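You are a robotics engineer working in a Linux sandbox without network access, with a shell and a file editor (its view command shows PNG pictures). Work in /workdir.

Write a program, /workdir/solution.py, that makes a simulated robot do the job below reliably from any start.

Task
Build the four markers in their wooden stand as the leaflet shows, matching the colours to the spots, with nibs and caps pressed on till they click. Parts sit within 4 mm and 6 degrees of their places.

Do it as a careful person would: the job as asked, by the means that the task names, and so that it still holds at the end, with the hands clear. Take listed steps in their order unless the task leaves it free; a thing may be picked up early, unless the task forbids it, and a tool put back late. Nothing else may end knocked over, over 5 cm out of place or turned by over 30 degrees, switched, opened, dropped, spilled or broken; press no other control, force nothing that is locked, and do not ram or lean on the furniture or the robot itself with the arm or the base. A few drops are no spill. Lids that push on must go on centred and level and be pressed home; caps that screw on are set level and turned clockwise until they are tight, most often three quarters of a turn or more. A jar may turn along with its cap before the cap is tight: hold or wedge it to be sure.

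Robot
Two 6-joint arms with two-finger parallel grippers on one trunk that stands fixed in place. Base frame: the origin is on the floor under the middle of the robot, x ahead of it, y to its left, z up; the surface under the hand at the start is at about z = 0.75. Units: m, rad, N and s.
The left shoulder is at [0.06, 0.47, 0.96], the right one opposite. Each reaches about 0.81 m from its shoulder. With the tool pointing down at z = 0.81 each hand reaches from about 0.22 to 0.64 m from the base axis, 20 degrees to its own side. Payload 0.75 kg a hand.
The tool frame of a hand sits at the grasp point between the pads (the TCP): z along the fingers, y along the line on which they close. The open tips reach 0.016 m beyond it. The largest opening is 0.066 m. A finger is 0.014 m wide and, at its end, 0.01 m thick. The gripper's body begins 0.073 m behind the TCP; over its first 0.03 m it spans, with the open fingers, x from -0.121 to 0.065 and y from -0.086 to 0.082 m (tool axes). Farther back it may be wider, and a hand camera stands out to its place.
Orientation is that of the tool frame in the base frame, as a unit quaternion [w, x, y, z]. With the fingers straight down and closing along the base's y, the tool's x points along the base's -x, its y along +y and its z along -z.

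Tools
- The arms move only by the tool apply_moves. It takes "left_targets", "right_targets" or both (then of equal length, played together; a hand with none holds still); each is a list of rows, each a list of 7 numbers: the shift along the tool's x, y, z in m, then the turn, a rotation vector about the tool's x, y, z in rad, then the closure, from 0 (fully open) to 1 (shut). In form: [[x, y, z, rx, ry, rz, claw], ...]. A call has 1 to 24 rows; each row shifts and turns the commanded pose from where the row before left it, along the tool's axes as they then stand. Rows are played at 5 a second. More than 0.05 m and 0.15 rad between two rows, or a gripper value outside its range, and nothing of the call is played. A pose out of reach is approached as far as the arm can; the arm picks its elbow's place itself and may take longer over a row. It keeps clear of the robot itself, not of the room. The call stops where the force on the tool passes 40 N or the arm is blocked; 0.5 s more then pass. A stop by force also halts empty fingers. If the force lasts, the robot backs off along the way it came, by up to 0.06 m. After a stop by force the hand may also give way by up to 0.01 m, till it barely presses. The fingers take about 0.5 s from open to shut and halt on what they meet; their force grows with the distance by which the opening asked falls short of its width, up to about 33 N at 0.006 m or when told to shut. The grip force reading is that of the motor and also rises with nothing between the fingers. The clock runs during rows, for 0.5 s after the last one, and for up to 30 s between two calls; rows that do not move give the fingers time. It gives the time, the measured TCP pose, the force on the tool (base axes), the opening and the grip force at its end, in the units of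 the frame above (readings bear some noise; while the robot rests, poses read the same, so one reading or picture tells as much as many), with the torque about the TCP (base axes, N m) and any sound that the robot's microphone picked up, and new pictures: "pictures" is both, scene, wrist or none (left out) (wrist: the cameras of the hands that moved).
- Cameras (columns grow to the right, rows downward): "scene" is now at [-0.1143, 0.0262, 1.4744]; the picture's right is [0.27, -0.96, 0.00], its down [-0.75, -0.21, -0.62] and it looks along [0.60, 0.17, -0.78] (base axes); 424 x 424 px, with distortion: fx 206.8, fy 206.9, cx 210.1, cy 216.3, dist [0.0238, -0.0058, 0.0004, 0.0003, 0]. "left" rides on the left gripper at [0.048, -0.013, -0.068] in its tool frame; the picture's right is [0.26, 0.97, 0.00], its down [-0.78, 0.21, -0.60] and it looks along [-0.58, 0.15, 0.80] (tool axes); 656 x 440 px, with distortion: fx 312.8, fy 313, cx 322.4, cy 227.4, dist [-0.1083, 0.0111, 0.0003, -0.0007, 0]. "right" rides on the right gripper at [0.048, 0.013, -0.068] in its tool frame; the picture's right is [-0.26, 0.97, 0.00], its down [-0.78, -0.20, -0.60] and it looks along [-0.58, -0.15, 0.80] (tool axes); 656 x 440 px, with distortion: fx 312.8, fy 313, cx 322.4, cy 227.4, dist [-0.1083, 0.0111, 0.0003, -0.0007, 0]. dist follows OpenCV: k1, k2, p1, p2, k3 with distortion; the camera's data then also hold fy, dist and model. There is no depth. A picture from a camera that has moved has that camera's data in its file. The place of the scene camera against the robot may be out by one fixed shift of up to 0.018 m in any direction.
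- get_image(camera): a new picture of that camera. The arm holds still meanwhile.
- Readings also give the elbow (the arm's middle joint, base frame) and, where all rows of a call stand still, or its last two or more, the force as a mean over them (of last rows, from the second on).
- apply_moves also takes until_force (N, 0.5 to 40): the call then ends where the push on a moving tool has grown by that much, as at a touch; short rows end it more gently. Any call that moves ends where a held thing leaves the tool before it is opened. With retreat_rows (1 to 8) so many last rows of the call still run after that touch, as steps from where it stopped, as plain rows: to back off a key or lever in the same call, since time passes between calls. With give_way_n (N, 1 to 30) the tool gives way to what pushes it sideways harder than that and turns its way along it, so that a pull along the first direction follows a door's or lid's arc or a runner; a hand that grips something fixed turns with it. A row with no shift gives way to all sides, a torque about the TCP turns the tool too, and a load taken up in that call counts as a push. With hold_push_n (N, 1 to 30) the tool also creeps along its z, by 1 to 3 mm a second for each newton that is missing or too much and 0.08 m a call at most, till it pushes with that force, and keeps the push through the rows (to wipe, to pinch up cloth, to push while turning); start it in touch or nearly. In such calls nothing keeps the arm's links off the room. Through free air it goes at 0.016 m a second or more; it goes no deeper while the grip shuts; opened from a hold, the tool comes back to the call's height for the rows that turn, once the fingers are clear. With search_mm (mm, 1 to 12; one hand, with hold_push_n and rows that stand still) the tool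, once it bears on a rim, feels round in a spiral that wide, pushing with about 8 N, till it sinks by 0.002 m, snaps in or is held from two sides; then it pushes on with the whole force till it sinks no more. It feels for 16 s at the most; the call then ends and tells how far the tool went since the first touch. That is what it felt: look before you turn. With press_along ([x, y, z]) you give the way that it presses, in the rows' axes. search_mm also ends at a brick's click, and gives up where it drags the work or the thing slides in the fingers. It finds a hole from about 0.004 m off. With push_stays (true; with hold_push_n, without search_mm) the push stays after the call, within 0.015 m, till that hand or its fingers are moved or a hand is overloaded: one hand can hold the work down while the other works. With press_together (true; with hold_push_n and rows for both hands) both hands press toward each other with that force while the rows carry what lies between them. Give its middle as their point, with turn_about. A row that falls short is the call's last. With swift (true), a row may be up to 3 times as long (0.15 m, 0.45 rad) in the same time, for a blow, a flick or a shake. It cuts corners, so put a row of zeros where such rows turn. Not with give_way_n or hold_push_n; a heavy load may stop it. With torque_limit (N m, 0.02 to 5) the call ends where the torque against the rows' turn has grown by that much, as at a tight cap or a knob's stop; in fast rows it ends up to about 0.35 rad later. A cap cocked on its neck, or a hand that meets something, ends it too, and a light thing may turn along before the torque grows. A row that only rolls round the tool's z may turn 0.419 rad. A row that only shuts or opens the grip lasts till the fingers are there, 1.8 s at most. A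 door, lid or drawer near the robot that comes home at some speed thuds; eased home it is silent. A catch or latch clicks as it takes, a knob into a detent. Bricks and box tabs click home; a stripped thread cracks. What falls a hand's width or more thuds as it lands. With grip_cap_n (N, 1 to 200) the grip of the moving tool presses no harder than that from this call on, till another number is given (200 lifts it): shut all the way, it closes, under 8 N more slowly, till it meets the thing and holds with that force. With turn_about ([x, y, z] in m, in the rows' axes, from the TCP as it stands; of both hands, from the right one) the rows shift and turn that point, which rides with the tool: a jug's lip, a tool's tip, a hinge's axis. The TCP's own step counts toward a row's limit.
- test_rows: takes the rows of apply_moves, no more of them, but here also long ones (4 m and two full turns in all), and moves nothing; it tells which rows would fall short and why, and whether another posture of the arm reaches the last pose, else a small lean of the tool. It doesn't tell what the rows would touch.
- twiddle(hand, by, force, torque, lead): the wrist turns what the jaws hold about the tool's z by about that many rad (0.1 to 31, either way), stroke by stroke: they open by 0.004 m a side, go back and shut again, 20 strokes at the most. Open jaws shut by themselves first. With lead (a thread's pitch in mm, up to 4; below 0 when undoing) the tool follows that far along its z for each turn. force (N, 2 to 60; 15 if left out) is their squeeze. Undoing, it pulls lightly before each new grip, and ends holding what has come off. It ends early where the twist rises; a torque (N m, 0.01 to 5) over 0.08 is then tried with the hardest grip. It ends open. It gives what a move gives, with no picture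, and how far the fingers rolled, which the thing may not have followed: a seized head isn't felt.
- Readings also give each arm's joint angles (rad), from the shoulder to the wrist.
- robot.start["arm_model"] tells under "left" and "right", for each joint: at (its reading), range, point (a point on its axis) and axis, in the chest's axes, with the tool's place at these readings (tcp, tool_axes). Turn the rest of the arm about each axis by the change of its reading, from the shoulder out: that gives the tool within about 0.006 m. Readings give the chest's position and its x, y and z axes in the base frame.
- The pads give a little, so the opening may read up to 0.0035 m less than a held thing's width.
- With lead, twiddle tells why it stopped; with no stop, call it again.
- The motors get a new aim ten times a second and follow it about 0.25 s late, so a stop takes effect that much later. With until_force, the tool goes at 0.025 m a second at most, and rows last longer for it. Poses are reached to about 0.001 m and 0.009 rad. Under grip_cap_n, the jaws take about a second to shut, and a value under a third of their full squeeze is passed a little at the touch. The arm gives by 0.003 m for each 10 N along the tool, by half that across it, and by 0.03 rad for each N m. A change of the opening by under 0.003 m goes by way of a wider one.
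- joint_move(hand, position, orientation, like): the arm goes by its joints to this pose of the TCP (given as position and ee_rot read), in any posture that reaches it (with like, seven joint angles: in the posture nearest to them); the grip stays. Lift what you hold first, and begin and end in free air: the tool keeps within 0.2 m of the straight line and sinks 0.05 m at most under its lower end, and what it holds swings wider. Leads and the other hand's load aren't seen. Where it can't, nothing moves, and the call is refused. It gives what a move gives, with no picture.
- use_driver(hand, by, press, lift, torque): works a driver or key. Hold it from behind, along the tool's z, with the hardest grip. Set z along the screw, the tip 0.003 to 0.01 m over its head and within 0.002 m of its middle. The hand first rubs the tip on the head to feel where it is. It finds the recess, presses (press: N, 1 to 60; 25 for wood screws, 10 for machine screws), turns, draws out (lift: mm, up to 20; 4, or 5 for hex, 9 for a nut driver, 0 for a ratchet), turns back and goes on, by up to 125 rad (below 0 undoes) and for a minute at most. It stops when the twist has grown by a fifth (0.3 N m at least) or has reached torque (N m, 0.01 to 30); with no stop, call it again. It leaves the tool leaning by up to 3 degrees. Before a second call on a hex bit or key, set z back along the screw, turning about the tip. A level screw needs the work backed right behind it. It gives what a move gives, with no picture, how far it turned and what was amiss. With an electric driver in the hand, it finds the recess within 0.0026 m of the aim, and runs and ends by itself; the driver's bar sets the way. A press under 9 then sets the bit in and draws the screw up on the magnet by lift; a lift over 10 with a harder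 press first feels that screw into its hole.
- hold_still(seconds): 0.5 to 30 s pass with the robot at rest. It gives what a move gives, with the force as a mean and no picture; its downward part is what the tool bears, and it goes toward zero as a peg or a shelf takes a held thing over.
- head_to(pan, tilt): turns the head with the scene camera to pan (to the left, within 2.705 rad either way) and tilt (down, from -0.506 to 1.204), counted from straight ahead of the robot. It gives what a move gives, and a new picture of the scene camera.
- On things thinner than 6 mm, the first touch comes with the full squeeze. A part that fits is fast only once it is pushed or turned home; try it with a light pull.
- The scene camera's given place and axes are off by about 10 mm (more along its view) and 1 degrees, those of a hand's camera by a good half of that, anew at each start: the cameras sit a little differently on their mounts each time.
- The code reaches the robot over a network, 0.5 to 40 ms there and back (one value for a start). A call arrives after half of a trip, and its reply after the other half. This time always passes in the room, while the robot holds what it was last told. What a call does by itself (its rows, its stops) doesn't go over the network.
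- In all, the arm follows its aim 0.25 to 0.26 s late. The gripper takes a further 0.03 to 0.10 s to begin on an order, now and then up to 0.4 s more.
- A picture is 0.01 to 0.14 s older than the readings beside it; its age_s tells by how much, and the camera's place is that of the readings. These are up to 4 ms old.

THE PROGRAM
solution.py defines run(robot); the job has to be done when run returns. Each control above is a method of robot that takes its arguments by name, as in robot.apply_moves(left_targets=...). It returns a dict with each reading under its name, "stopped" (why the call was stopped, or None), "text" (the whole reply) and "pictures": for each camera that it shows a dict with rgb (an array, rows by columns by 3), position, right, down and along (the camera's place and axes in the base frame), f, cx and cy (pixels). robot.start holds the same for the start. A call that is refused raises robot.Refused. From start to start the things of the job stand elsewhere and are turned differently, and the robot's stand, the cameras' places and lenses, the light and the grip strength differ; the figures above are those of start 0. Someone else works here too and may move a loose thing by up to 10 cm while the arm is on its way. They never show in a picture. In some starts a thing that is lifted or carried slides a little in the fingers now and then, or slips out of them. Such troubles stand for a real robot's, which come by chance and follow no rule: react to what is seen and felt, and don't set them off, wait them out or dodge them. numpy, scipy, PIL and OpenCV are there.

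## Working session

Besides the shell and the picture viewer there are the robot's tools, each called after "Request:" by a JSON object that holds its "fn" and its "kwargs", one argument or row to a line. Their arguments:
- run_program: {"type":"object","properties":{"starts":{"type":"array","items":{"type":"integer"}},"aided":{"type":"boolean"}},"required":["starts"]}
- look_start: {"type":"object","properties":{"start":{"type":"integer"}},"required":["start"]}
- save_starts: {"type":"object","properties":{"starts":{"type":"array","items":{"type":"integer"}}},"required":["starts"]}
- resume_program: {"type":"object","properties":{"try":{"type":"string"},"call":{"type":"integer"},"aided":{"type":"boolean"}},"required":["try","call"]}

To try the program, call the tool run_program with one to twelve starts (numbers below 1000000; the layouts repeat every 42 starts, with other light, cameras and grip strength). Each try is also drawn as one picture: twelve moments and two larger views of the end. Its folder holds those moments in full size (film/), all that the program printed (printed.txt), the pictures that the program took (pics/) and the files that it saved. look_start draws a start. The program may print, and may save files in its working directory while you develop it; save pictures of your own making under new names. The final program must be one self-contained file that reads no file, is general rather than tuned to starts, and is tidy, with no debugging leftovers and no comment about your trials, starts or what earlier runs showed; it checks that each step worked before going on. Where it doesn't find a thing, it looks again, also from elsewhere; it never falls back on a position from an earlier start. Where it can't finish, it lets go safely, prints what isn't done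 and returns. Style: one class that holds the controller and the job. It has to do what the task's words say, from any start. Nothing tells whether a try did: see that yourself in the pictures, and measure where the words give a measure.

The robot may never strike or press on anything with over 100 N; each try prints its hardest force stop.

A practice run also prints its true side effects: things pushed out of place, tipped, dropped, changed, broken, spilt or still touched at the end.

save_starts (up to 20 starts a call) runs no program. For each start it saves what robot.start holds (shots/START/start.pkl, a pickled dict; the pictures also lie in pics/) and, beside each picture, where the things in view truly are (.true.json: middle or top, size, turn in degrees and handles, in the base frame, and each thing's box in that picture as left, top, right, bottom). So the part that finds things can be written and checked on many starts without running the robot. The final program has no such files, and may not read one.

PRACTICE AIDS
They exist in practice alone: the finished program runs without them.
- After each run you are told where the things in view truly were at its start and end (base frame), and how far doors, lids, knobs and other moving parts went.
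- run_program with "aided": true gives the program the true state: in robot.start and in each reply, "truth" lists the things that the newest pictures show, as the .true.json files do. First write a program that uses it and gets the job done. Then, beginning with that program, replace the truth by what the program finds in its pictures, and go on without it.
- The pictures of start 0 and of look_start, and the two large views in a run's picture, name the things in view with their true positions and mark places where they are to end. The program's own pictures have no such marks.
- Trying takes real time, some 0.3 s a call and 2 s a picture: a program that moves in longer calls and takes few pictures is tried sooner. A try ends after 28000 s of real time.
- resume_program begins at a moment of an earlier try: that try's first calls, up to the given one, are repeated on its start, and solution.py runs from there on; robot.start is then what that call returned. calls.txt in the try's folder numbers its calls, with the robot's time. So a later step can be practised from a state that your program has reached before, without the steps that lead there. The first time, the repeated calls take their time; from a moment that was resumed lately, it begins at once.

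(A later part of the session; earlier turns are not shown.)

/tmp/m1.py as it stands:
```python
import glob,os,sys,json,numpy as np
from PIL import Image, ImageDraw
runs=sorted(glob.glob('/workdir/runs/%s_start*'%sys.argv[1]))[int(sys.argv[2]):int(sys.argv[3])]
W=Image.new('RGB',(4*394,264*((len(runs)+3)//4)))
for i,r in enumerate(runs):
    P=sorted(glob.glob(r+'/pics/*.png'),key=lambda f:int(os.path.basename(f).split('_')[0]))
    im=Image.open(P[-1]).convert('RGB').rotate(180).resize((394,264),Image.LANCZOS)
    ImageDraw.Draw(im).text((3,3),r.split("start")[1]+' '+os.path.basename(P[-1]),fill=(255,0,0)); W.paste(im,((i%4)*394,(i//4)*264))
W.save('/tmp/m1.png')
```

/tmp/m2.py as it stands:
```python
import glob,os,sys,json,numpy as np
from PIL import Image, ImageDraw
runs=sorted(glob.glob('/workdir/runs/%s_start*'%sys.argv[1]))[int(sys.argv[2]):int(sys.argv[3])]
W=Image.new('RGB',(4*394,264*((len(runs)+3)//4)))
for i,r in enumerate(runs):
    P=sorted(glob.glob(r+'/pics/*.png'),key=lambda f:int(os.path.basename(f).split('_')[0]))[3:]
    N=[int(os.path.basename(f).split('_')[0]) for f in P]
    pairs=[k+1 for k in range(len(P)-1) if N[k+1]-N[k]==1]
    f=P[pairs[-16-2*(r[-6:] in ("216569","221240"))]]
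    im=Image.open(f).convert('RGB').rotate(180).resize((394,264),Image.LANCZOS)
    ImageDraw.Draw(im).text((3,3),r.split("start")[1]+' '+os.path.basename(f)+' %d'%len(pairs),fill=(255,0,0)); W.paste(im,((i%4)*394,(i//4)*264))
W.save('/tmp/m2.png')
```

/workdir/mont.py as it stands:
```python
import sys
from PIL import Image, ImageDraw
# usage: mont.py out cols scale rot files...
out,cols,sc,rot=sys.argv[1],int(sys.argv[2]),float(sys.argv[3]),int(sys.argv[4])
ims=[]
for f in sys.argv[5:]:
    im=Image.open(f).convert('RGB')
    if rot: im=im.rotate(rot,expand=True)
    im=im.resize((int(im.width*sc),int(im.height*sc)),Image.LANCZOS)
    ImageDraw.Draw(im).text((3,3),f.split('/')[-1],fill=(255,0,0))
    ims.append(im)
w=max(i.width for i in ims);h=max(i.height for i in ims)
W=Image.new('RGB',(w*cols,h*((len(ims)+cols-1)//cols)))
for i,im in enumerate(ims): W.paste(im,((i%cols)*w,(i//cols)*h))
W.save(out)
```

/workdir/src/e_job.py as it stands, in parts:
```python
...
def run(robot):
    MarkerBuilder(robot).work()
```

View /tmp/k.png

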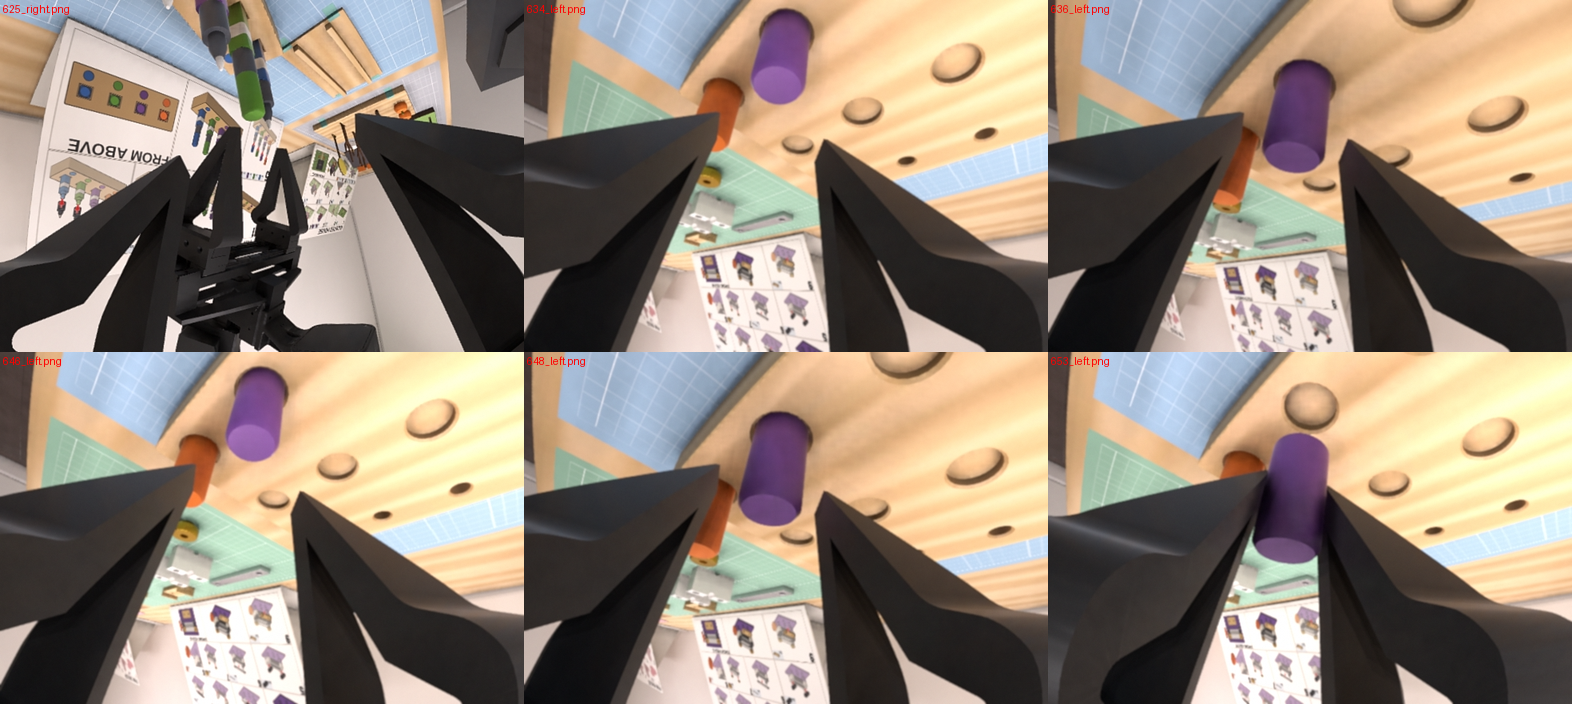

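Request:
{"fn": "run_program", "kwargs": {
  "starts": [280002,281531,283060,284589,286118,287647,289177,290706,292235,293764,295293,296822]
}}

```text
start 280002: the program ran to its end; ended at 1017 s after 674 calls; force stops 0; side effects: none; picture: runs/075_start280002/film.png
truly, at the start (base frame, m): marker stand middle [0.384, 0.057, 0.768], turned 100.0 degrees; orange marker barrel middle [0.359, 0.274, 0.775], turned -94.0 degrees; orange ink cartridge middle [0.42, -0.155, 0.802], turned -90.0 degrees; purple marker barrel middle [0.362, 0.371, 0.775], turned -93.0 degrees; purple ink cartridge middle [0.42, -0.255, 0.802], turned -90.0 degrees; green marker barrel middle [0.362, 0.225, 0.775], turned -90.0 degrees; green ink cartridge middle [0.42, -0.105, 0.802], turned -90.0 degrees; blue marker barrel middle [0.363, 0.321, 0.775], turned -82.0 degrees; blue ink cartridge middle [0.42, -0.205, 0.802], turned -90.0 degrees; marker nib middle [0.36, -0.105, 0.797], turned -90.0 degrees; orange round cap middle [0.3, -0.255, 0.789], turned -90.0 degrees; marker nib middle [0.36, -0.155, 0.797], turned -90.0 degrees; purple round cap middle [0.3, -0.205, 0.789], turned -90.0 degrees; marker nib middle [0.36, -0.205, 0.797], turned -90.0 degrees; green round cap middle [0.3, -0.155, 0.789], turned -90.0 degrees; marker nib middle [0.36, -0.255, 0.797], turned -90.0 degrees
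truly, at the end (base frame, m): marker stand middle [0.385, 0.055, 0.768], turned 99.0 degrees; orange marker barrel middle [0.391, -0.026, 0.802], turned -172.0 degrees; purple marker barrel middle [0.382, 0.027, 0.802], turned -171.0 degrees; green marker barrel middle [0.373, 0.081, 0.802], turned -171.0 degrees; blue marker barrel middle [0.364, 0.134, 0.802], turned -171.0 degrees; marker nib middle [0.391, -0.026, 0.865], turned 173.0 degrees; orange round cap middle [0.391, -0.026, 0.883], turned 69.0 degrees; marker nib middle [0.382, 0.027, 0.865], turned 143.0 degrees; purple round cap middle [0.382, 0.027, 0.883], turned 68.0 degrees; marker nib middle [0.364, 0.134, 0.865], turned 157.0 degrees; green round cap middle [0.373, 0.081, 0.883], turned 68.0 degrees; marker nib middle [0.373, 0.081, 0.865], turned 82.0 degrees; blue round cap middle [0.364, 0.134, 0.883], turned -68.0 degrees; wooden pumpkin middle [0.31, 0.59, 0.775], turned -90.0 degrees; wooden pumpkin middle [0.31, 0.53, 0.775], turned -90.0 degrees; plywood gravestone middle [0.358, 0.602, 0.779], turned -90.0 degrees

start 281531: the program ran to its end; ended at 951 s after 663 calls; force stops 0; side effects: none; picture: runs/075_start281531/film.png
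truly, at the start (base frame, m): marker stand middle [0.367, 0.113, 0.768], turned 45.0 degrees; orange marker barrel middle [0.363, 0.335, 0.775], turned -92.0 degrees; orange ink cartridge middle [0.42, -0.105, 0.802], turned -90.0 degrees; purple marker barrel middle [0.354, 0.436, 0.775], turned -91.0 degrees; purple ink cartridge middle [0.42, -0.205, 0.802], turned -90.0 degrees; green marker barrel middle [0.36, 0.282, 0.775], turned -93.0 degrees; green ink cartridge middle [0.42, -0.055, 0.802], turned -90.0 degrees; blue marker barrel middle [0.362, 0.375, 0.775], turned -90.0 degrees; blue ink cartridge middle [0.42, -0.155, 0.802], turned -90.0 degrees; marker nib middle [0.36, -0.055, 0.797], turned -90.0 degrees; orange round cap middle [0.3, -0.205, 0.789], turned -90.0 degrees; marker nib middle [0.36, -0.105, 0.797], turned -90.0 degrees; purple round cap middle [0.3, -0.155, 0.789], turned -90.0 degrees; marker nib middle [0.36, -0.155, 0.797], turned -90.0 degrees; green round cap middle [0.3, -0.105, 0.789], turned -90.0 degrees; marker nib middle [0.36, -0.205, 0.797], turned -90.0 degrees
truly, at the end (base frame, m): marker stand middle [0.367, 0.113, 0.768], turned 45.0 degrees; orange marker barrel middle [0.305, 0.061, 0.802], turned -135.0 degrees; purple marker barrel middle [0.343, 0.099, 0.802], turned -135.0 degrees; green marker barrel middle [0.381, 0.136, 0.802], turned -135.0 degrees; blue marker barrel middle [0.42, 0.175, 0.802], turned -135.0 degrees; marker nib middle [0.381, 0.136, 0.865], turned -90.0 degrees; orange round cap middle [0.305, 0.061, 0.883], turned 60.0 degrees; marker nib middle [0.42, 0.175, 0.865], turned -165.0 degrees; purple round cap middle [0.343, 0.099, 0.883], turned 73.0 degrees; marker nib middle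 [0.343, 0.099, 0.865], turned 149.0 degrees; green round cap middle [0.381, 0.136, 0.883], turned -76.0 degrees; marker nib middle [0.305, 0.061, 0.865], turned 76.0 degrees; blue round cap middle [0.42, 0.175, 0.883], turned -75.0 degrees; plywood ghost middle [0.4, 0.57, 0.788], turned -90.0 degrees; tall tree middle [0.442, 0.566, 0.809], turned -90.0 degrees; wooden pumpkin middle [0.31, 0.64, 0.775], turned -90.0 degrees

start 283060: the program ran to its end; ended at 926 s after 636 calls; force stops 0; side effects: none; picture: runs/075_start283060/film.png
truly, at the start (base frame, m): marker stand middle [0.482, 0.161, 0.768], turned 148.0 degrees; orange marker barrel middle [0.458, 0.361, 0.775], turned -89.0 degrees; orange ink cartridge middle [0.52, -0.055, 0.802], turned -90.0 degrees; purple marker barrel middle [0.46, 0.484, 0.775], turned -94.0 degrees; purple ink cartridge middle [0.52, -0.155, 0.802], turned -90.0 degrees; green marker barrel middle [0.462, 0.325, 0.775], turned -90.0 degrees; green ink cartridge middle [0.52, -0.005, 0.802], turned -90.0 degrees; blue marker barrel middle [0.461, 0.431, 0.775], turned -89.0 degrees; blue ink cartridge middle [0.52, -0.105, 0.802], turned -90.0 degrees; marker nib middle [0.46, -0.005, 0.797], turned -90.0 degrees; orange round cap middle [0.4, -0.155, 0.789], turned -90.0 degrees; marker nib middle [0.46, -0.055, 0.797], turned -90.0 degrees; purple round cap middle [0.4, -0.105, 0.789], turned -90.0 degrees; marker nib middle [0.46, -0.105, 0.797], turned -90.0 degrees; green round cap middle [0.4, -0.055, 0.789], turned -90.0 degrees; marker nib middle [0.46, -0.155, 0.797], turned -90.0 degrees
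truly, at the end (base frame, m): marker stand middle [0.482, 0.161, 0.768], turned 148.0 degrees; orange marker barrel middle [0.548, 0.112, 0.802], turned -122.0 degrees; purple marker barrel middle [0.502, 0.14, 0.802], turned -122.0 degrees; green marker barrel middle [0.456, 0.169, 0.802], turned -122.0 degrees; blue marker barrel middle [0.41, 0.197, 0.802], turned -121.0 degrees; marker nib middle [0.548, 0.112, 0.865], turned -63.0 degrees; orange round cap middle [0.548, 0.112, 0.883], turned -78.0 degrees; marker nib middle [0.502, 0.14, 0.865], turned -63.0 degrees; purple round cap middle [0.502, 0.14, 0.883], turned -136.0 degrees; marker nib middle [0.41, 0.197, 0.865], turned 179.0 degrees; green round cap middle [0.456, 0.169, 0.883], turned -77.0 degrees; marker nib middle [0.456, 0.169, 0.865], turned -106.0 degrees; blue round cap middle [0.41, 0.197, 0.883], turned -61.0 degrees; wooden pumpkin middle [0.41, 0.63, 0.775], turned -90.0 degrees; crimper frame middle [0.433, -0.535, 0.803], turned -90.0 degrees; plywood bat middle [0.458, 0.622, 0.772], turned -90.0 degrees

start 284589: the program ran to its end; ended at 1318 s after 885 calls; force stops 0; side effects: none; picture: runs/075_start284589/film.png
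truly, at the start (base frame, m): marker stand middle [0.576, 0.118, 0.768], turned -66.0 degrees; orange marker barrel middle [0.515, 0.324, 0.775], turned -92.0 degrees; orange ink cartridge middle [0.57, -0.105, 0.802], turned -90.0 degrees; purple marker barrel middle [0.508, 0.423, 0.775], turned -91.0 degrees; purple ink cartridge middle [0.57, -0.205, 0.802], turned -90.0 degrees; green marker barrel middle [0.507, 0.267, 0.775], turned -92.0 degrees; green ink cartridge middle [0.57, -0.055, 0.802], turned -90.0 degrees; blue marker barrel middle [0.507, 0.378, 0.775], turned -89.0 degrees; blue ink cartridge middle [0.57, -0.155, 0.802], turned -90.0 degrees; marker nib middle [0.51, -0.055, 0.797], turned -90.0 degrees; orange round cap middle [0.45, -0.205, 0.789], turned -90.0 degrees; marker nib middle [0.51, -0.105, 0.797], turned -90.0 degrees; purple round cap middle [0.45, -0.155, 0.789], turned -90.0 degrees; marker nib middle [0.51, -0.155, 0.797], turned -90.0 degrees; green round cap middle [0.45, -0.105, 0.789], turned -90.0 degrees; marker nib middle [0.51, -0.205, 0.797], turned -90.0 degrees
truly, at the end (base frame, m): marker stand middle [0.577, 0.116, 0.768], turned -66.0 degrees; orange marker barrel middle [0.552, 0.193, 0.802], turned -156.0 degrees; purple marker barrel middle [0.574, 0.144, 0.802], turned -66.0 degrees; green marker barrel middle [0.595, 0.094, 0.802], turned -156.0 degrees; blue marker barrel middle [0.617, 0.045, 0.802], turned -156.0 degrees; marker nib middle [0.552, 0.193, 0.865], turned -97.0 degrees; orange round cap middle [0.552, 0.193, 0.883], turned 173.0 degrees; marker nib middle [0.617, 0.045, 0.865], turned 8.0 degrees; purple round cap middle [0.574, 0.144, 0.883], turned -37.0 degrees; marker nib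 middle [0.574, 0.144, 0.865], turned 8.0 degrees; green round cap middle [0.595, 0.094, 0.883], turned -65.0 degrees; marker nib middle [0.595, 0.094, 0.865], turned -6.0 degrees; blue round cap middle [0.617, 0.045, 0.883], turned -52.0 degrees; wooden pumpkin middle [0.46, 0.58, 0.775], turned -90.0 degrees; wooden pumpkin middle [0.46, 0.64, 0.775], turned -90.0 degrees; crimper frame middle [0.483, -0.585, 0.803], turned -90.0 degrees

start 286118: the program ran to its end; ended at 996 s after 666 calls; force stops 0; side effects: none; picture: runs/075_start286118/film.png
truly, at the start (base frame, m): marker stand middle [0.519, 0.164, 0.768], turned -110.0 degrees; orange marker barrel middle [0.458, 0.363, 0.775], turned -91.0 degrees; orange ink cartridge middle [0.52, -0.055, 0.802], turned -90.0 degrees; purple marker barrel middle [0.462, 0.475, 0.775], turned -90.0 degrees; purple ink cartridge middle [0.52, -0.155, 0.802], turned -90.0 degrees; green marker barrel middle [0.462, 0.325, 0.775], turned -90.0 degrees; green ink cartridge middle [0.52, -0.005, 0.802], turned -90.0 degrees; blue marker barrel middle [0.463, 0.428, 0.775], turned -90.0 degrees; blue ink cartridge middle [0.52, -0.105, 0.802], turned -90.0 degrees; marker nib middle [0.46, -0.005, 0.797], turned -90.0 degrees; orange round cap middle [0.4, -0.155, 0.789], turned -90.0 degrees; marker nib middle [0.46, -0.055, 0.797], turned -90.0 degrees; purple round cap middle [0.4, -0.105, 0.789], turned -90.0 degrees; marker nib middle [0.46, -0.105, 0.797], turned -90.0 degrees; green round cap middle [0.4, -0.055, 0.789], turned -90.0 degrees; marker nib middle [0.46, -0.155, 0.797], turned -90.0 degrees
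truly, at the end (base frame, m): marker stand middle [0.52, 0.162, 0.768], turned -110.0 degrees; orange marker barrel middle [0.555, 0.235, 0.802], turned -110.0 degrees; purple marker barrel middle [0.536, 0.185, 0.802], turned -110.0 degrees; green marker barrel middle [0.518, 0.134, 0.802], turned -110.0 degrees; blue marker barrel middle [0.499, 0.084, 0.802], turned -110.0 degrees; marker nib middle [0.555, 0.235, 0.865], turned -81.0 degrees; orange round cap middle [0.555, 0.235, 0.883], turned -110.0 degrees; marker nib middle [0.518, 0.134, 0.865], turned -53.0 degrees; purple round cap middle [0.536, 0.185, 0.883], turned -64.0 degrees; marker nib middle [0.536, 0.185, 0.865], turned -64.0 degrees; green round cap middle [0.518, 0.134, 0.883], turned -66.0 degrees; marker nib middle [0.499, 0.084, 0.865], turned -155.0 degrees; blue round cap middle [0.499, 0.084, 0.883], turned -65.0 degrees; wooden pumpkin middle [0.41, 0.63, 0.775], turned -90.0 degrees; crimper frame middle [0.433, -0.535, 0.803], turned -90.0 degrees; plywood bat middle [0.458, 0.622, 0.772], turned -90.0 degrees

start 287647: the program ran to its end; ended at 989 s after 673 calls; force stops 0; side effects: none; picture: runs/075_start287647/film.png
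truly, at the start (base frame, m): marker stand middle [0.363, 0.122, 0.768], turned 150.0 degrees; orange marker barrel middle [0.362, 0.325, 0.775], turned -90.0 degrees; orange ink cartridge middle [0.42, -0.105, 0.802], turned -90.0 degrees; purple marker barrel middle [0.362, 0.425, 0.775], turned -90.0 degrees; purple ink cartridge middle [0.42, -0.205, 0.802], turned -90.0 degrees; green marker barrel middle [0.364, 0.273, 0.775], turned -87.0 degrees; green ink cartridge middle [0.42, -0.055, 0.802], turned -90.0 degrees; blue marker barrel middle [0.363, 0.385, 0.775], turned -91.0 degrees; blue ink cartridge middle [0.42, -0.155, 0.802], turned -90.0 degrees; marker nib middle [0.36, -0.055, 0.797], turned -90.0 degrees; orange round cap middle [0.3, -0.205, 0.789], turned -90.0 degrees; marker nib middle [0.36, -0.105, 0.797], turned -90.0 degrees; purple round cap middle [0.3, -0.155, 0.789], turned -90.0 degrees; marker nib middle [0.36, -0.155, 0.797], turned -90.0 degrees; green round cap middle [0.3, -0.105, 0.789], turned -90.0 degrees; marker nib middle [0.36, -0.205, 0.797], turned -90.0 degrees
truly, at the end (base frame, m): marker stand middle [0.364, 0.12, 0.768], turned 150.0 degrees; orange marker barrel middle [0.431, 0.074, 0.802], turned -120.0 degrees; purple marker barrel middle [0.384, 0.101, 0.802], turned -120.0 degrees; green marker barrel middle [0.337, 0.127, 0.802], turned -120.0 degrees; blue marker barrel middle [0.29, 0.153, 0.802], turned 151.0 degrees; orange round cap middle [0.431, 0.074, 0.883], turned 60.0 degrees; purple round cap middle [0.384, 0.101, 0.883], turned 60.0 degrees; marker nib middle [0.384, 0.101, 0.865], turned 165.0 degrees; green round cap middle [0.337, 0.127, 0.883], turned 31.0 degrees; blue round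 cap middle [0.29, 0.153, 0.883], turned 122.0 degrees; wooden pumpkin middle [0.31, 0.58, 0.775], turned -90.0 degrees; plywood bat middle [0.358, 0.572, 0.772], turned -90.0 degrees; plywood ghost middle [0.4, 0.57, 0.788], turned -90.0 degrees; tall tree middle [0.442, 0.566, 0.809], turned -90.0 degrees; wooden pumpkin middle [0.31, 0.64, 0.775], turned -90.0 degrees; crimper frame middle [0.333, -0.585, 0.803], turned -90.0 degrees

start 289177: the program ran to its end; ended at 1022 s after 680 calls; force stops 0; side effects: none; picture: runs/075_start289177/film.png
truly, at the start (base frame, m): marker stand middle [0.343, 0.08, 0.768], turned -27.0 degrees; orange marker barrel middle [0.312, 0.275, 0.775], turned -90.0 degrees; orange ink cartridge middle [0.37, -0.155, 0.802], turned -90.0 degrees; purple marker barrel middle [0.317, 0.38, 0.775], turned -92.0 degrees; purple ink cartridge middle [0.37, -0.255, 0.802], turned -90.0 degrees; green marker barrel middle [0.31, 0.235, 0.775], turned -92.0 degrees; green ink cartridge middle [0.37, -0.105, 0.802], turned -90.0 degrees; blue marker barrel middle [0.306, 0.318, 0.775], turned -86.0 degrees; blue ink cartridge middle [0.37, -0.205, 0.802], turned -90.0 degrees; marker nib middle [0.31, -0.105, 0.797], turned -90.0 degrees; orange round cap middle [0.25, -0.255, 0.789], turned -90.0 degrees; marker nib middle [0.31, -0.155, 0.797], turned -90.0 degrees; purple round cap middle [0.25, -0.205, 0.789], turned -90.0 degrees; marker nib middle [0.31, -0.205, 0.797], turned -90.0 degrees; green round cap middle [0.25, -0.155, 0.789], turned -90.0 degrees; marker nib middle [0.31, -0.255, 0.797], turned -90.0 degrees
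truly, at the end (base frame, m): marker stand middle [0.345, 0.079, 0.768], turned -27.0 degrees; orange marker barrel middle [0.276, 0.123, 0.802], turned 153.0 degrees; purple marker barrel middle [0.325, 0.098, 0.802], turned -117.0 degrees; green marker barrel middle [0.373, 0.073, 0.802], turned -117.0 degrees; blue marker barrel middle [0.421, 0.048, 0.802], turned -117.0 degrees; marker nib middle [0.421, 0.048, 0.865], turned -59.0 degrees; orange round cap middle [0.276, 0.123, 0.883], turned 78.0 degrees; marker nib middle [0.276, 0.123, 0.865], turned 152.0 degrees; purple round cap middle [0.325, 0.098, 0.883], turned 62.0 degrees; marker nib middle [0.373, 0.073, 0.865], turned 124.0 degrees; green round cap middle [0.373, 0.073, 0.883], turned 64.0 degrees; marker nib middle [0.325, 0.098, 0.865], turned 94.0 degrees; blue round cap middle [0.421, 0.048, 0.883], turned -44.0 degrees; plywood moon middle [0.434, 0.56, 0.815], turned -90.0 degrees; forked tree middle [0.392, 0.602, 0.809], turned -90.0 degrees; tall tree middle [0.392, 0.516, 0.809], turned -90.0 degrees

start 290706: the program ran to its end; ended at 950 s after 644 calls; force stops 0; side effects: none; picture: runs/075_start290706/film.png
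truly, at the start (base frame, m): marker stand middle [0.46, 0.12, 0.768], turned -10.0 degrees; orange marker barrel middle [0.458, 0.276, 0.775], turned -90.0 degrees; orange ink cartridge middle [0.52, -0.155, 0.802], turned -90.0 degrees; purple marker barrel middle [0.463, 0.375, 0.775], turned -81.0 degrees; purple ink cartridge middle [0.52, -0.255, 0.802], turned -90.0 degrees; green marker barrel middle [0.455, 0.221, 0.775], turned -91.0 degrees; green ink cartridge middle [0.52, -0.105, 0.802], turned -90.0 degrees; blue marker barrel middle [0.465, 0.314, 0.775], turned -92.0 degrees; blue ink cartridge middle [0.52, -0.205, 0.802], turned -90.0 degrees; marker nib middle [0.46, -0.105, 0.797], turned -90.0 degrees; orange round cap middle [0.4, -0.255, 0.789], turned -90.0 degrees; marker nib middle [0.46, -0.155, 0.797], turned -90.0 degrees; purple round cap middle [0.4, -0.205, 0.789], turned -90.0 degrees; marker nib middle [0.46, -0.205, 0.797], turned -90.0 degrees; green round cap middle [0.4, -0.155, 0.789], turned -90.0 degrees; marker nib middle [0.46, -0.255, 0.797], turned -90.0 degrees
truly, at the end (base frame, m): marker stand middle [0.46, 0.121, 0.768], turned -10.0 degrees; orange marker barrel middle [0.382, 0.142, 0.802], turned -100.0 degrees; purple marker barrel middle [0.436, 0.133, 0.802], turned -100.0 degrees; green marker barrel middle [0.489, 0.123, 0.802], turned 170.0 degrees; blue marker barrel middle [0.542, 0.114, 0.802], turned -100.0 degrees; marker nib middle [0.542, 0.114, 0.865], turned -101.0 degrees; orange round cap middle [0.382, 0.142, 0.883], turned 171.0 degrees; marker nib middle [0.382, 0.142, 0.865], turned -144.0 degrees; purple round cap middle [0.436, 0.133, 0.883], turned 49.0 degrees; marker nib middle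 [0.436, 0.133, 0.865], turned -159.0 degrees; green round cap middle [0.489, 0.123, 0.883], turned 21.0 degrees; marker nib middle [0.489, 0.123, 0.865], turned -174.0 degrees; blue round cap middle [0.542, 0.114, 0.883], turned -70.0 degrees; wooden pumpkin middle [0.41, 0.53, 0.775], turned -90.0 degrees; wooden pumpkin middle [0.41, 0.59, 0.775], turned -90.0 degrees; bearing cap middle [0.405, -0.5, 0.759], turned -90.0 degrees

start 292235: the program ran to its end; ended at 992 s after 658 calls; force stops 0; side effects: none; picture: runs/075_start292235/film.png
truly, at the start (base frame, m): marker stand middle [0.388, 0.213, 0.768], turned 69.0 degrees; orange marker barrel middle [0.362, 0.423, 0.775], turned -79.0 degrees; orange ink cartridge middle [0.42, -0.005, 0.802], turned -90.0 degrees; purple marker barrel middle [0.362, 0.515, 0.775], turned -92.0 degrees; purple ink cartridge middle [0.42, -0.105, 0.802], turned -90.0 degrees; green marker barrel middle [0.362, 0.375, 0.775], turned -90.0 degrees; green ink cartridge middle [0.42, 0.045, 0.802], turned -90.0 degrees; blue marker barrel middle [0.362, 0.475, 0.775], turned -90.0 degrees; blue ink cartridge middle [0.42, -0.055, 0.802], turned -90.0 degrees; marker nib middle [0.36, 0.045, 0.797], turned -90.0 degrees; orange round cap middle [0.3, -0.105, 0.789], turned -90.0 degrees; marker nib middle [0.36, -0.005, 0.797], turned -90.0 degrees; purple round cap middle [0.3, -0.055, 0.789], turned -90.0 degrees; marker nib middle [0.36, -0.055, 0.797], turned -90.0 degrees; green round cap middle [0.3, -0.005, 0.789], turned -90.0 degrees; marker nib middle [0.36, -0.105, 0.797], turned -90.0 degrees
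truly, at the end (base frame, m): marker stand middle [0.388, 0.212, 0.768], turned 69.0 degrees; orange marker barrel middle [0.353, 0.139, 0.802], turned -111.0 degrees; purple marker barrel middle [0.372, 0.189, 0.802], turned -111.0 degrees; green marker barrel middle [0.391, 0.239, 0.802], turned -111.0 degrees; blue marker barrel middle [0.41, 0.29, 0.802], turned -111.0 degrees; orange round cap middle [0.353, 0.139, 0.883], turned 54.0 degrees; purple round cap middle [0.372, 0.189, 0.883], turned 98.0 degrees; marker nib middle [0.372, 0.189, 0.865], turned 69.0 degrees; green round cap middle [0.391, 0.239, 0.883], turned -53.0 degrees; marker nib middle [0.353, 0.139, 0.865], turned 59.0 degrees; blue round cap middle [0.41, 0.29, 0.883], turned 54.0 degrees; hand wheel middle [0.29, -0.676, 0.78], turned -131.0 degrees; crimper frame middle [0.333, -0.485, 0.803], turned -90.0 degrees; wooden pumpkin middle [0.31, 0.68, 0.775], turned -90.0 degrees; plywood bat middle [0.358, 0.672, 0.772], turned -90.0 degrees; tall tree middle [0.442, 0.666, 0.809], turned -90.0 degrees

start 293764: the program ran to its end; ended at 972 s after 670 calls; force stops 0; side effects: none; picture: runs/075_start293764/film.png
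truly, at the start (base frame, m): marker stand middle [0.391, 0.121, 0.768], turned 52.0 degrees; orange marker barrel middle [0.357, 0.336, 0.775], turned -94.0 degrees; orange ink cartridge middle [0.42, -0.105, 0.802], turned -90.0 degrees; purple marker barrel middle [0.362, 0.425, 0.775], turned -90.0 degrees; purple ink cartridge middle [0.42, -0.205, 0.802], turned -90.0 degrees; green marker barrel middle [0.357, 0.269, 0.775], turned -88.0 degrees; green ink cartridge middle [0.42, -0.055, 0.802], turned -90.0 degrees; blue marker barrel middle [0.361, 0.382, 0.775], turned -84.0 degrees; blue ink cartridge middle [0.42, -0.155, 0.802], turned -90.0 degrees; marker nib middle [0.36, -0.055, 0.797], turned -90.0 degrees; orange round cap middle [0.3, -0.205, 0.789], turned -90.0 degrees; marker nib middle [0.36, -0.105, 0.797], turned -90.0 degrees; purple round cap middle [0.3, -0.155, 0.789], turned -90.0 degrees; marker nib middle [0.36, -0.155, 0.797], turned -90.0 degrees; green round cap middle [0.3, -0.105, 0.789], turned -90.0 degrees; marker nib middle [0.36, -0.205, 0.797], turned -90.0 degrees
truly, at the end (base frame, m): marker stand middle [0.392, 0.119, 0.768], turned 53.0 degrees; orange marker barrel middle [0.338, 0.059, 0.802], turned -127.0 degrees; purple marker barrel middle [0.37, 0.102, 0.802], turned -127.0 degrees; green marker barrel middle [0.402, 0.146, 0.802], turned -127.0 degrees; blue marker barrel middle [0.434, 0.189, 0.802], turned -127.0 degrees; marker nib middle [0.434, 0.189, 0.865], turned -82.0 degrees; orange round cap middle [0.338, 0.059, 0.883], turned 83.0 degrees; marker nib middle [0.402, 0.146, 0.865], turned 52.0 degrees; purple round cap middle [0.37, 0.102, 0.883], turned -38.0 degrees; marker nib middle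 [0.37, 0.102, 0.865], turned 142.0 degrees; green round cap middle [0.402, 0.146, 0.883], turned -66.0 degrees; marker nib middle [0.338, 0.059, 0.865], turned 158.0 degrees; blue round cap middle [0.434, 0.189, 0.883], turned -67.0 degrees; wooden pumpkin middle [0.31, 0.58, 0.775], turned -90.0 degrees; plywood bat middle [0.358, 0.572, 0.772], turned -90.0 degrees; plywood ghost middle [0.4, 0.57, 0.788], turned -90.0 degrees

start 295293: the program ran to its end; ended at 1183 s after 745 calls; force stops 0; side effects: none; picture: runs/075_start295293/film.png
truly, at the start (base frame, m): marker stand middle [0.287, 0.097, 0.768], turned -110.0 degrees; orange marker barrel middle [0.357, 0.332, 0.775], turned -84.0 degrees; orange ink cartridge middle [0.42, -0.105, 0.802], turned -90.0 degrees; purple marker barrel middle [0.362, 0.425, 0.775], turned -90.0 degrees; purple ink cartridge middle [0.42, -0.205, 0.802], turned -90.0 degrees; green marker barrel middle [0.355, 0.283, 0.775], turned -92.0 degrees; green ink cartridge middle [0.42, -0.055, 0.802], turned -90.0 degrees; blue marker barrel middle [0.362, 0.375, 0.775], turned -90.0 degrees; blue ink cartridge middle [0.42, -0.155, 0.802], turned -90.0 degrees; marker nib middle [0.36, -0.055, 0.797], turned -90.0 degrees; orange round cap middle [0.3, -0.205, 0.789], turned -90.0 degrees; marker nib middle [0.36, -0.105, 0.797], turned -90.0 degrees; purple round cap middle [0.3, -0.155, 0.789], turned -90.0 degrees; marker nib middle [0.36, -0.155, 0.797], turned -90.0 degrees; green round cap middle [0.3, -0.105, 0.789], turned -90.0 degrees; marker nib middle [0.36, -0.205, 0.797], turned -90.0 degrees
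truly, at the end (base frame, m): marker stand middle [0.288, 0.097, 0.768], turned -110.0 degrees; orange marker barrel middle [0.323, 0.171, 0.802], turned 160.0 degrees; purple marker barrel middle [0.305, 0.119, 0.802], turned 159.0 degrees; green marker barrel middle [0.286, 0.069, 0.802], turned 160.0 degrees; blue marker barrel middle [0.268, 0.018, 0.802], turned 161.0 degrees; marker nib middle [0.268, 0.018, 0.865], turned -80.0 degrees; orange round cap middle [0.323, 0.171, 0.883], turned -95.0 degrees; marker nib middle [0.323, 0.171, 0.865], turned 85.0 degrees; purple round cap middle [0.305, 0.119, 0.883], turned 92.0 degrees; marker nib middle [0.305, 0.119, 0.865], turned 39.0 degrees; green round cap middle [0.286, 0.069, 0.883], turned 70.0 degrees; marker nib middle [0.286, 0.069, 0.865], turned 128.0 degrees; blue round cap middle [0.268, 0.018, 0.883], turned 177.0 degrees; wooden pumpkin middle [0.31, 0.58, 0.775], turned -90.0 degrees; plywood bat middle [0.358, 0.572, 0.772], turned -90.0 degrees; tall tree middle [0.442, 0.566, 0.809], turned -90.0 degrees
Setback: the green barrel or its seat has shifted

start 296822: the program ran to its end; ended at 1080 s after 697 calls; force stops 0; side effects: none; picture: runs/075_start296822/film.png
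truly, at the start (base frame, m): marker stand middle [0.354, 0.151, 0.768], turned -1.0 degrees; orange marker barrel middle [0.362, 0.375, 0.775], turned -90.0 degrees; orange ink cartridge middle [0.42, -0.055, 0.802], turned -90.0 degrees; purple marker barrel middle [0.358, 0.473, 0.775], turned -90.0 degrees; purple ink cartridge middle [0.42, -0.155, 0.802], turned -90.0 degrees; green marker barrel middle [0.36, 0.334, 0.775], turned -93.0 degrees; green ink cartridge middle [0.42, -0.005, 0.802], turned -90.0 degrees; blue marker barrel middle [0.362, 0.425, 0.775], turned -90.0 degrees; blue ink cartridge middle [0.42, -0.105, 0.802], turned -90.0 degrees; marker nib middle [0.36, -0.005, 0.797], turned -90.0 degrees; orange round cap middle [0.3, -0.155, 0.789], turned -90.0 degrees; marker nib middle [0.36, -0.055, 0.797], turned -90.0 degrees; purple round cap middle [0.3, -0.105, 0.789], turned -90.0 degrees; marker nib middle [0.36, -0.105, 0.797], turned -90.0 degrees; green round cap middle [0.3, -0.055, 0.789], turned -90.0 degrees; marker nib middle [0.36, -0.155, 0.797], turned -90.0 degrees
truly, at the end (base frame, m): marker stand middle [0.355, 0.152, 0.768], turned -1.0 degrees; orange marker barrel middle [0.275, 0.162, 0.802], turned 179.0 degrees; purple marker barrel middle [0.329, 0.16, 0.802], turned 179.0 degrees; green marker barrel middle [0.383, 0.159, 0.802], turned 179.0 degrees; blue marker barrel middle [0.437, 0.157, 0.802], turned 179.0 degrees; marker nib middle [0.437, 0.157, 0.865], turned -91.0 degrees; orange round cap middle [0.275, 0.162, 0.883], turned 57.0 degrees; marker nib middle [0.383, 0.159, 0.865], turned -61.0 degrees; purple round cap middle [0.329, 0.16, 0.883], turned 59.0 degrees; marker nib middle [0.329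, 0.16, 0.865], turned -61.0 degrees; green round cap middle [0.383, 0.159, 0.883], turned -62.0 degrees; marker nib middle [0.275, 0.162, 0.865], turned 58.0 degrees; blue round cap middle [0.437, 0.157, 0.883], turned -61.0 degrees; crimper frame middle [0.333, -0.535, 0.803], turned -90.0 degrees; wooden pumpkin middle [0.31, 0.63, 0.775], turned -90.0 degrees; plywood bat middle [0.358, 0.622, 0.772], turned -90.0 degrees
Setback: the fingers did not close on the purple barrel
```

```bash
cd /workdir; python /tmp/m1.py 075 0 12; python /tmp/m2.py 075 0 12; cmp solution.py dev/solution_074.py && echo same; grep -n -E "open\(|import os|pickle|truth|imwrite|\.save" solution.py; for d in runs/075_*; do echo $d; cat $d/printed.txt; done
```

```text
same
runs/075_start280002
runs/075_start281531
runs/075_start283060
runs/075_start284589
runs/075_start286118
runs/075_start287647
runs/075_start289177
runs/075_start290706
runs/075_start292235
runs/075_start293764
runs/075_start295293
Setback: the green barrel or its seat has shifted
runs/075_start296822
Setback: the fingers did not close on the purple barrel
```

View /tmp/m1.png

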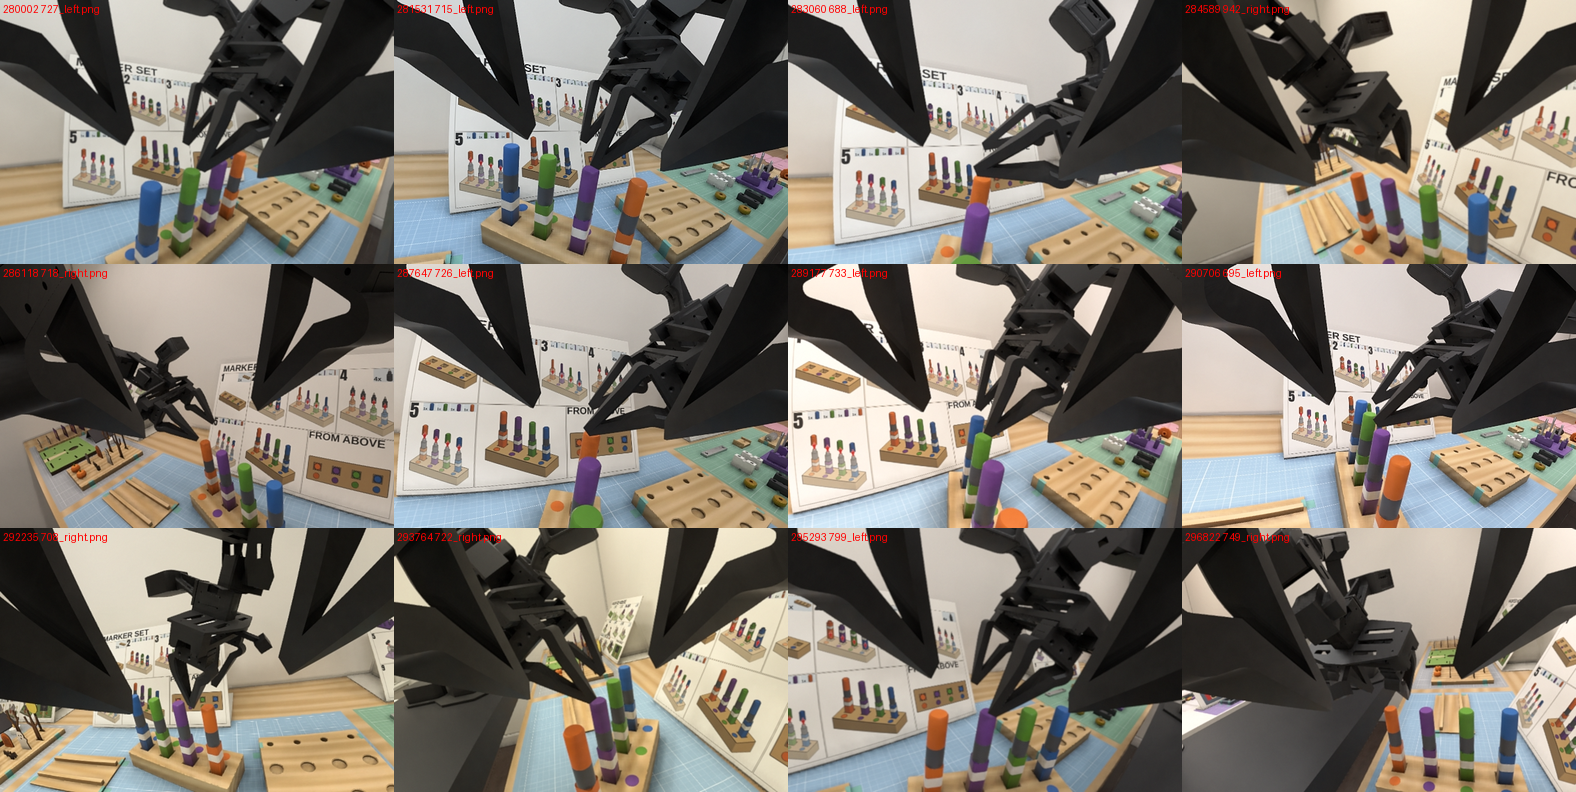

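View /tmp/m2.png

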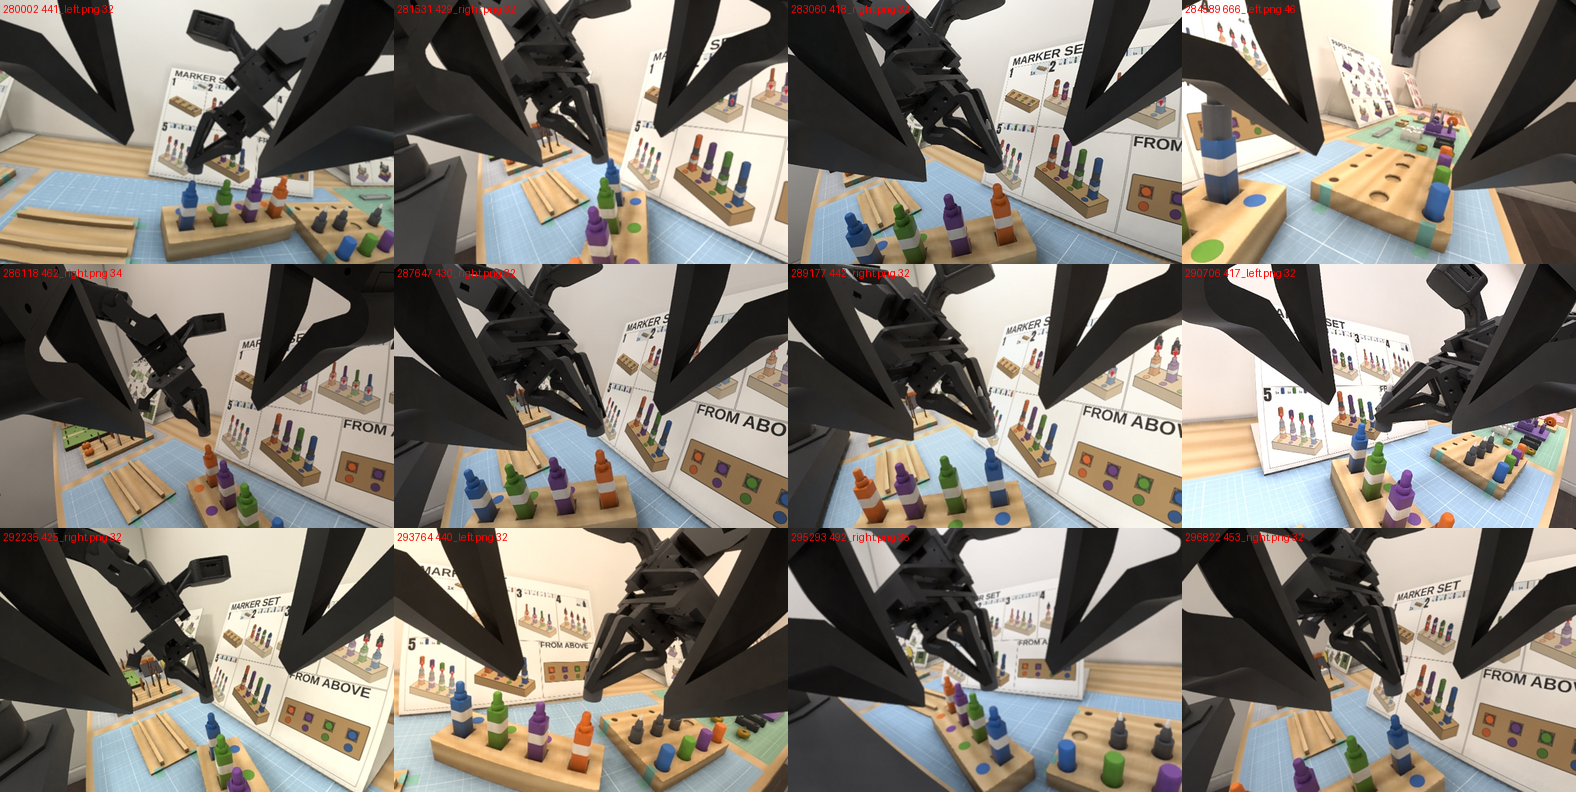

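View /workdir/runs/075_start287647/film.png

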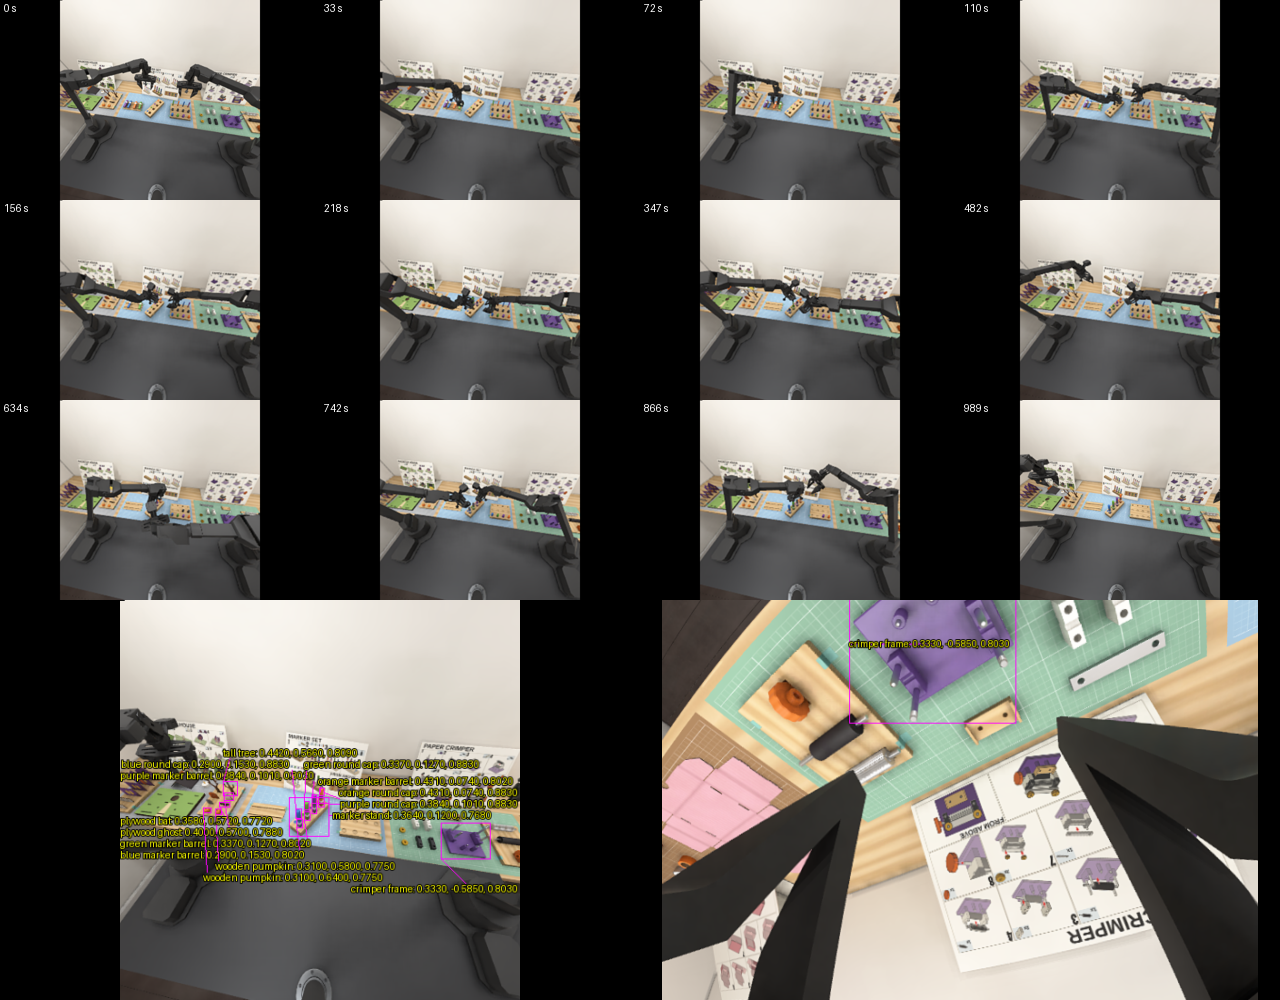

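```bash
cd /workdir; cat > /tmp/m3.py <<'E'
import glob,sys,subprocess
def pics(d,a,b,n,side=None):
    f=sorted(glob.glob(f'/workdir/runs/{d}/pics/*.png'))
    f=[x for x in f if a<=int(x.split('/')[-1].split('_')[0])<=b and (side is None or side in x)]
    step=max(1,len(f)/n)
    return [f[min(len(f)-1,int(i*step))] for i in range(min(n,len(f)))]
subprocess.run(['python','mont.py','/tmp/a.png','4','0.6','180',*pics('075_start287647',520,730,8,'right'),*pics('075_start284589',430,600,8)])
subprocess.run(['python','mont.py','/tmp/b.png','6','0.42','180',*pics('075_start296822',30,230,36)])
subprocess.run(['python','mont.py','/tmp/c.png','6','0.42','180',*pics('075_start295293',30,280,36)])
E
python /tmp/m3.py
```

```text
(no output)
```

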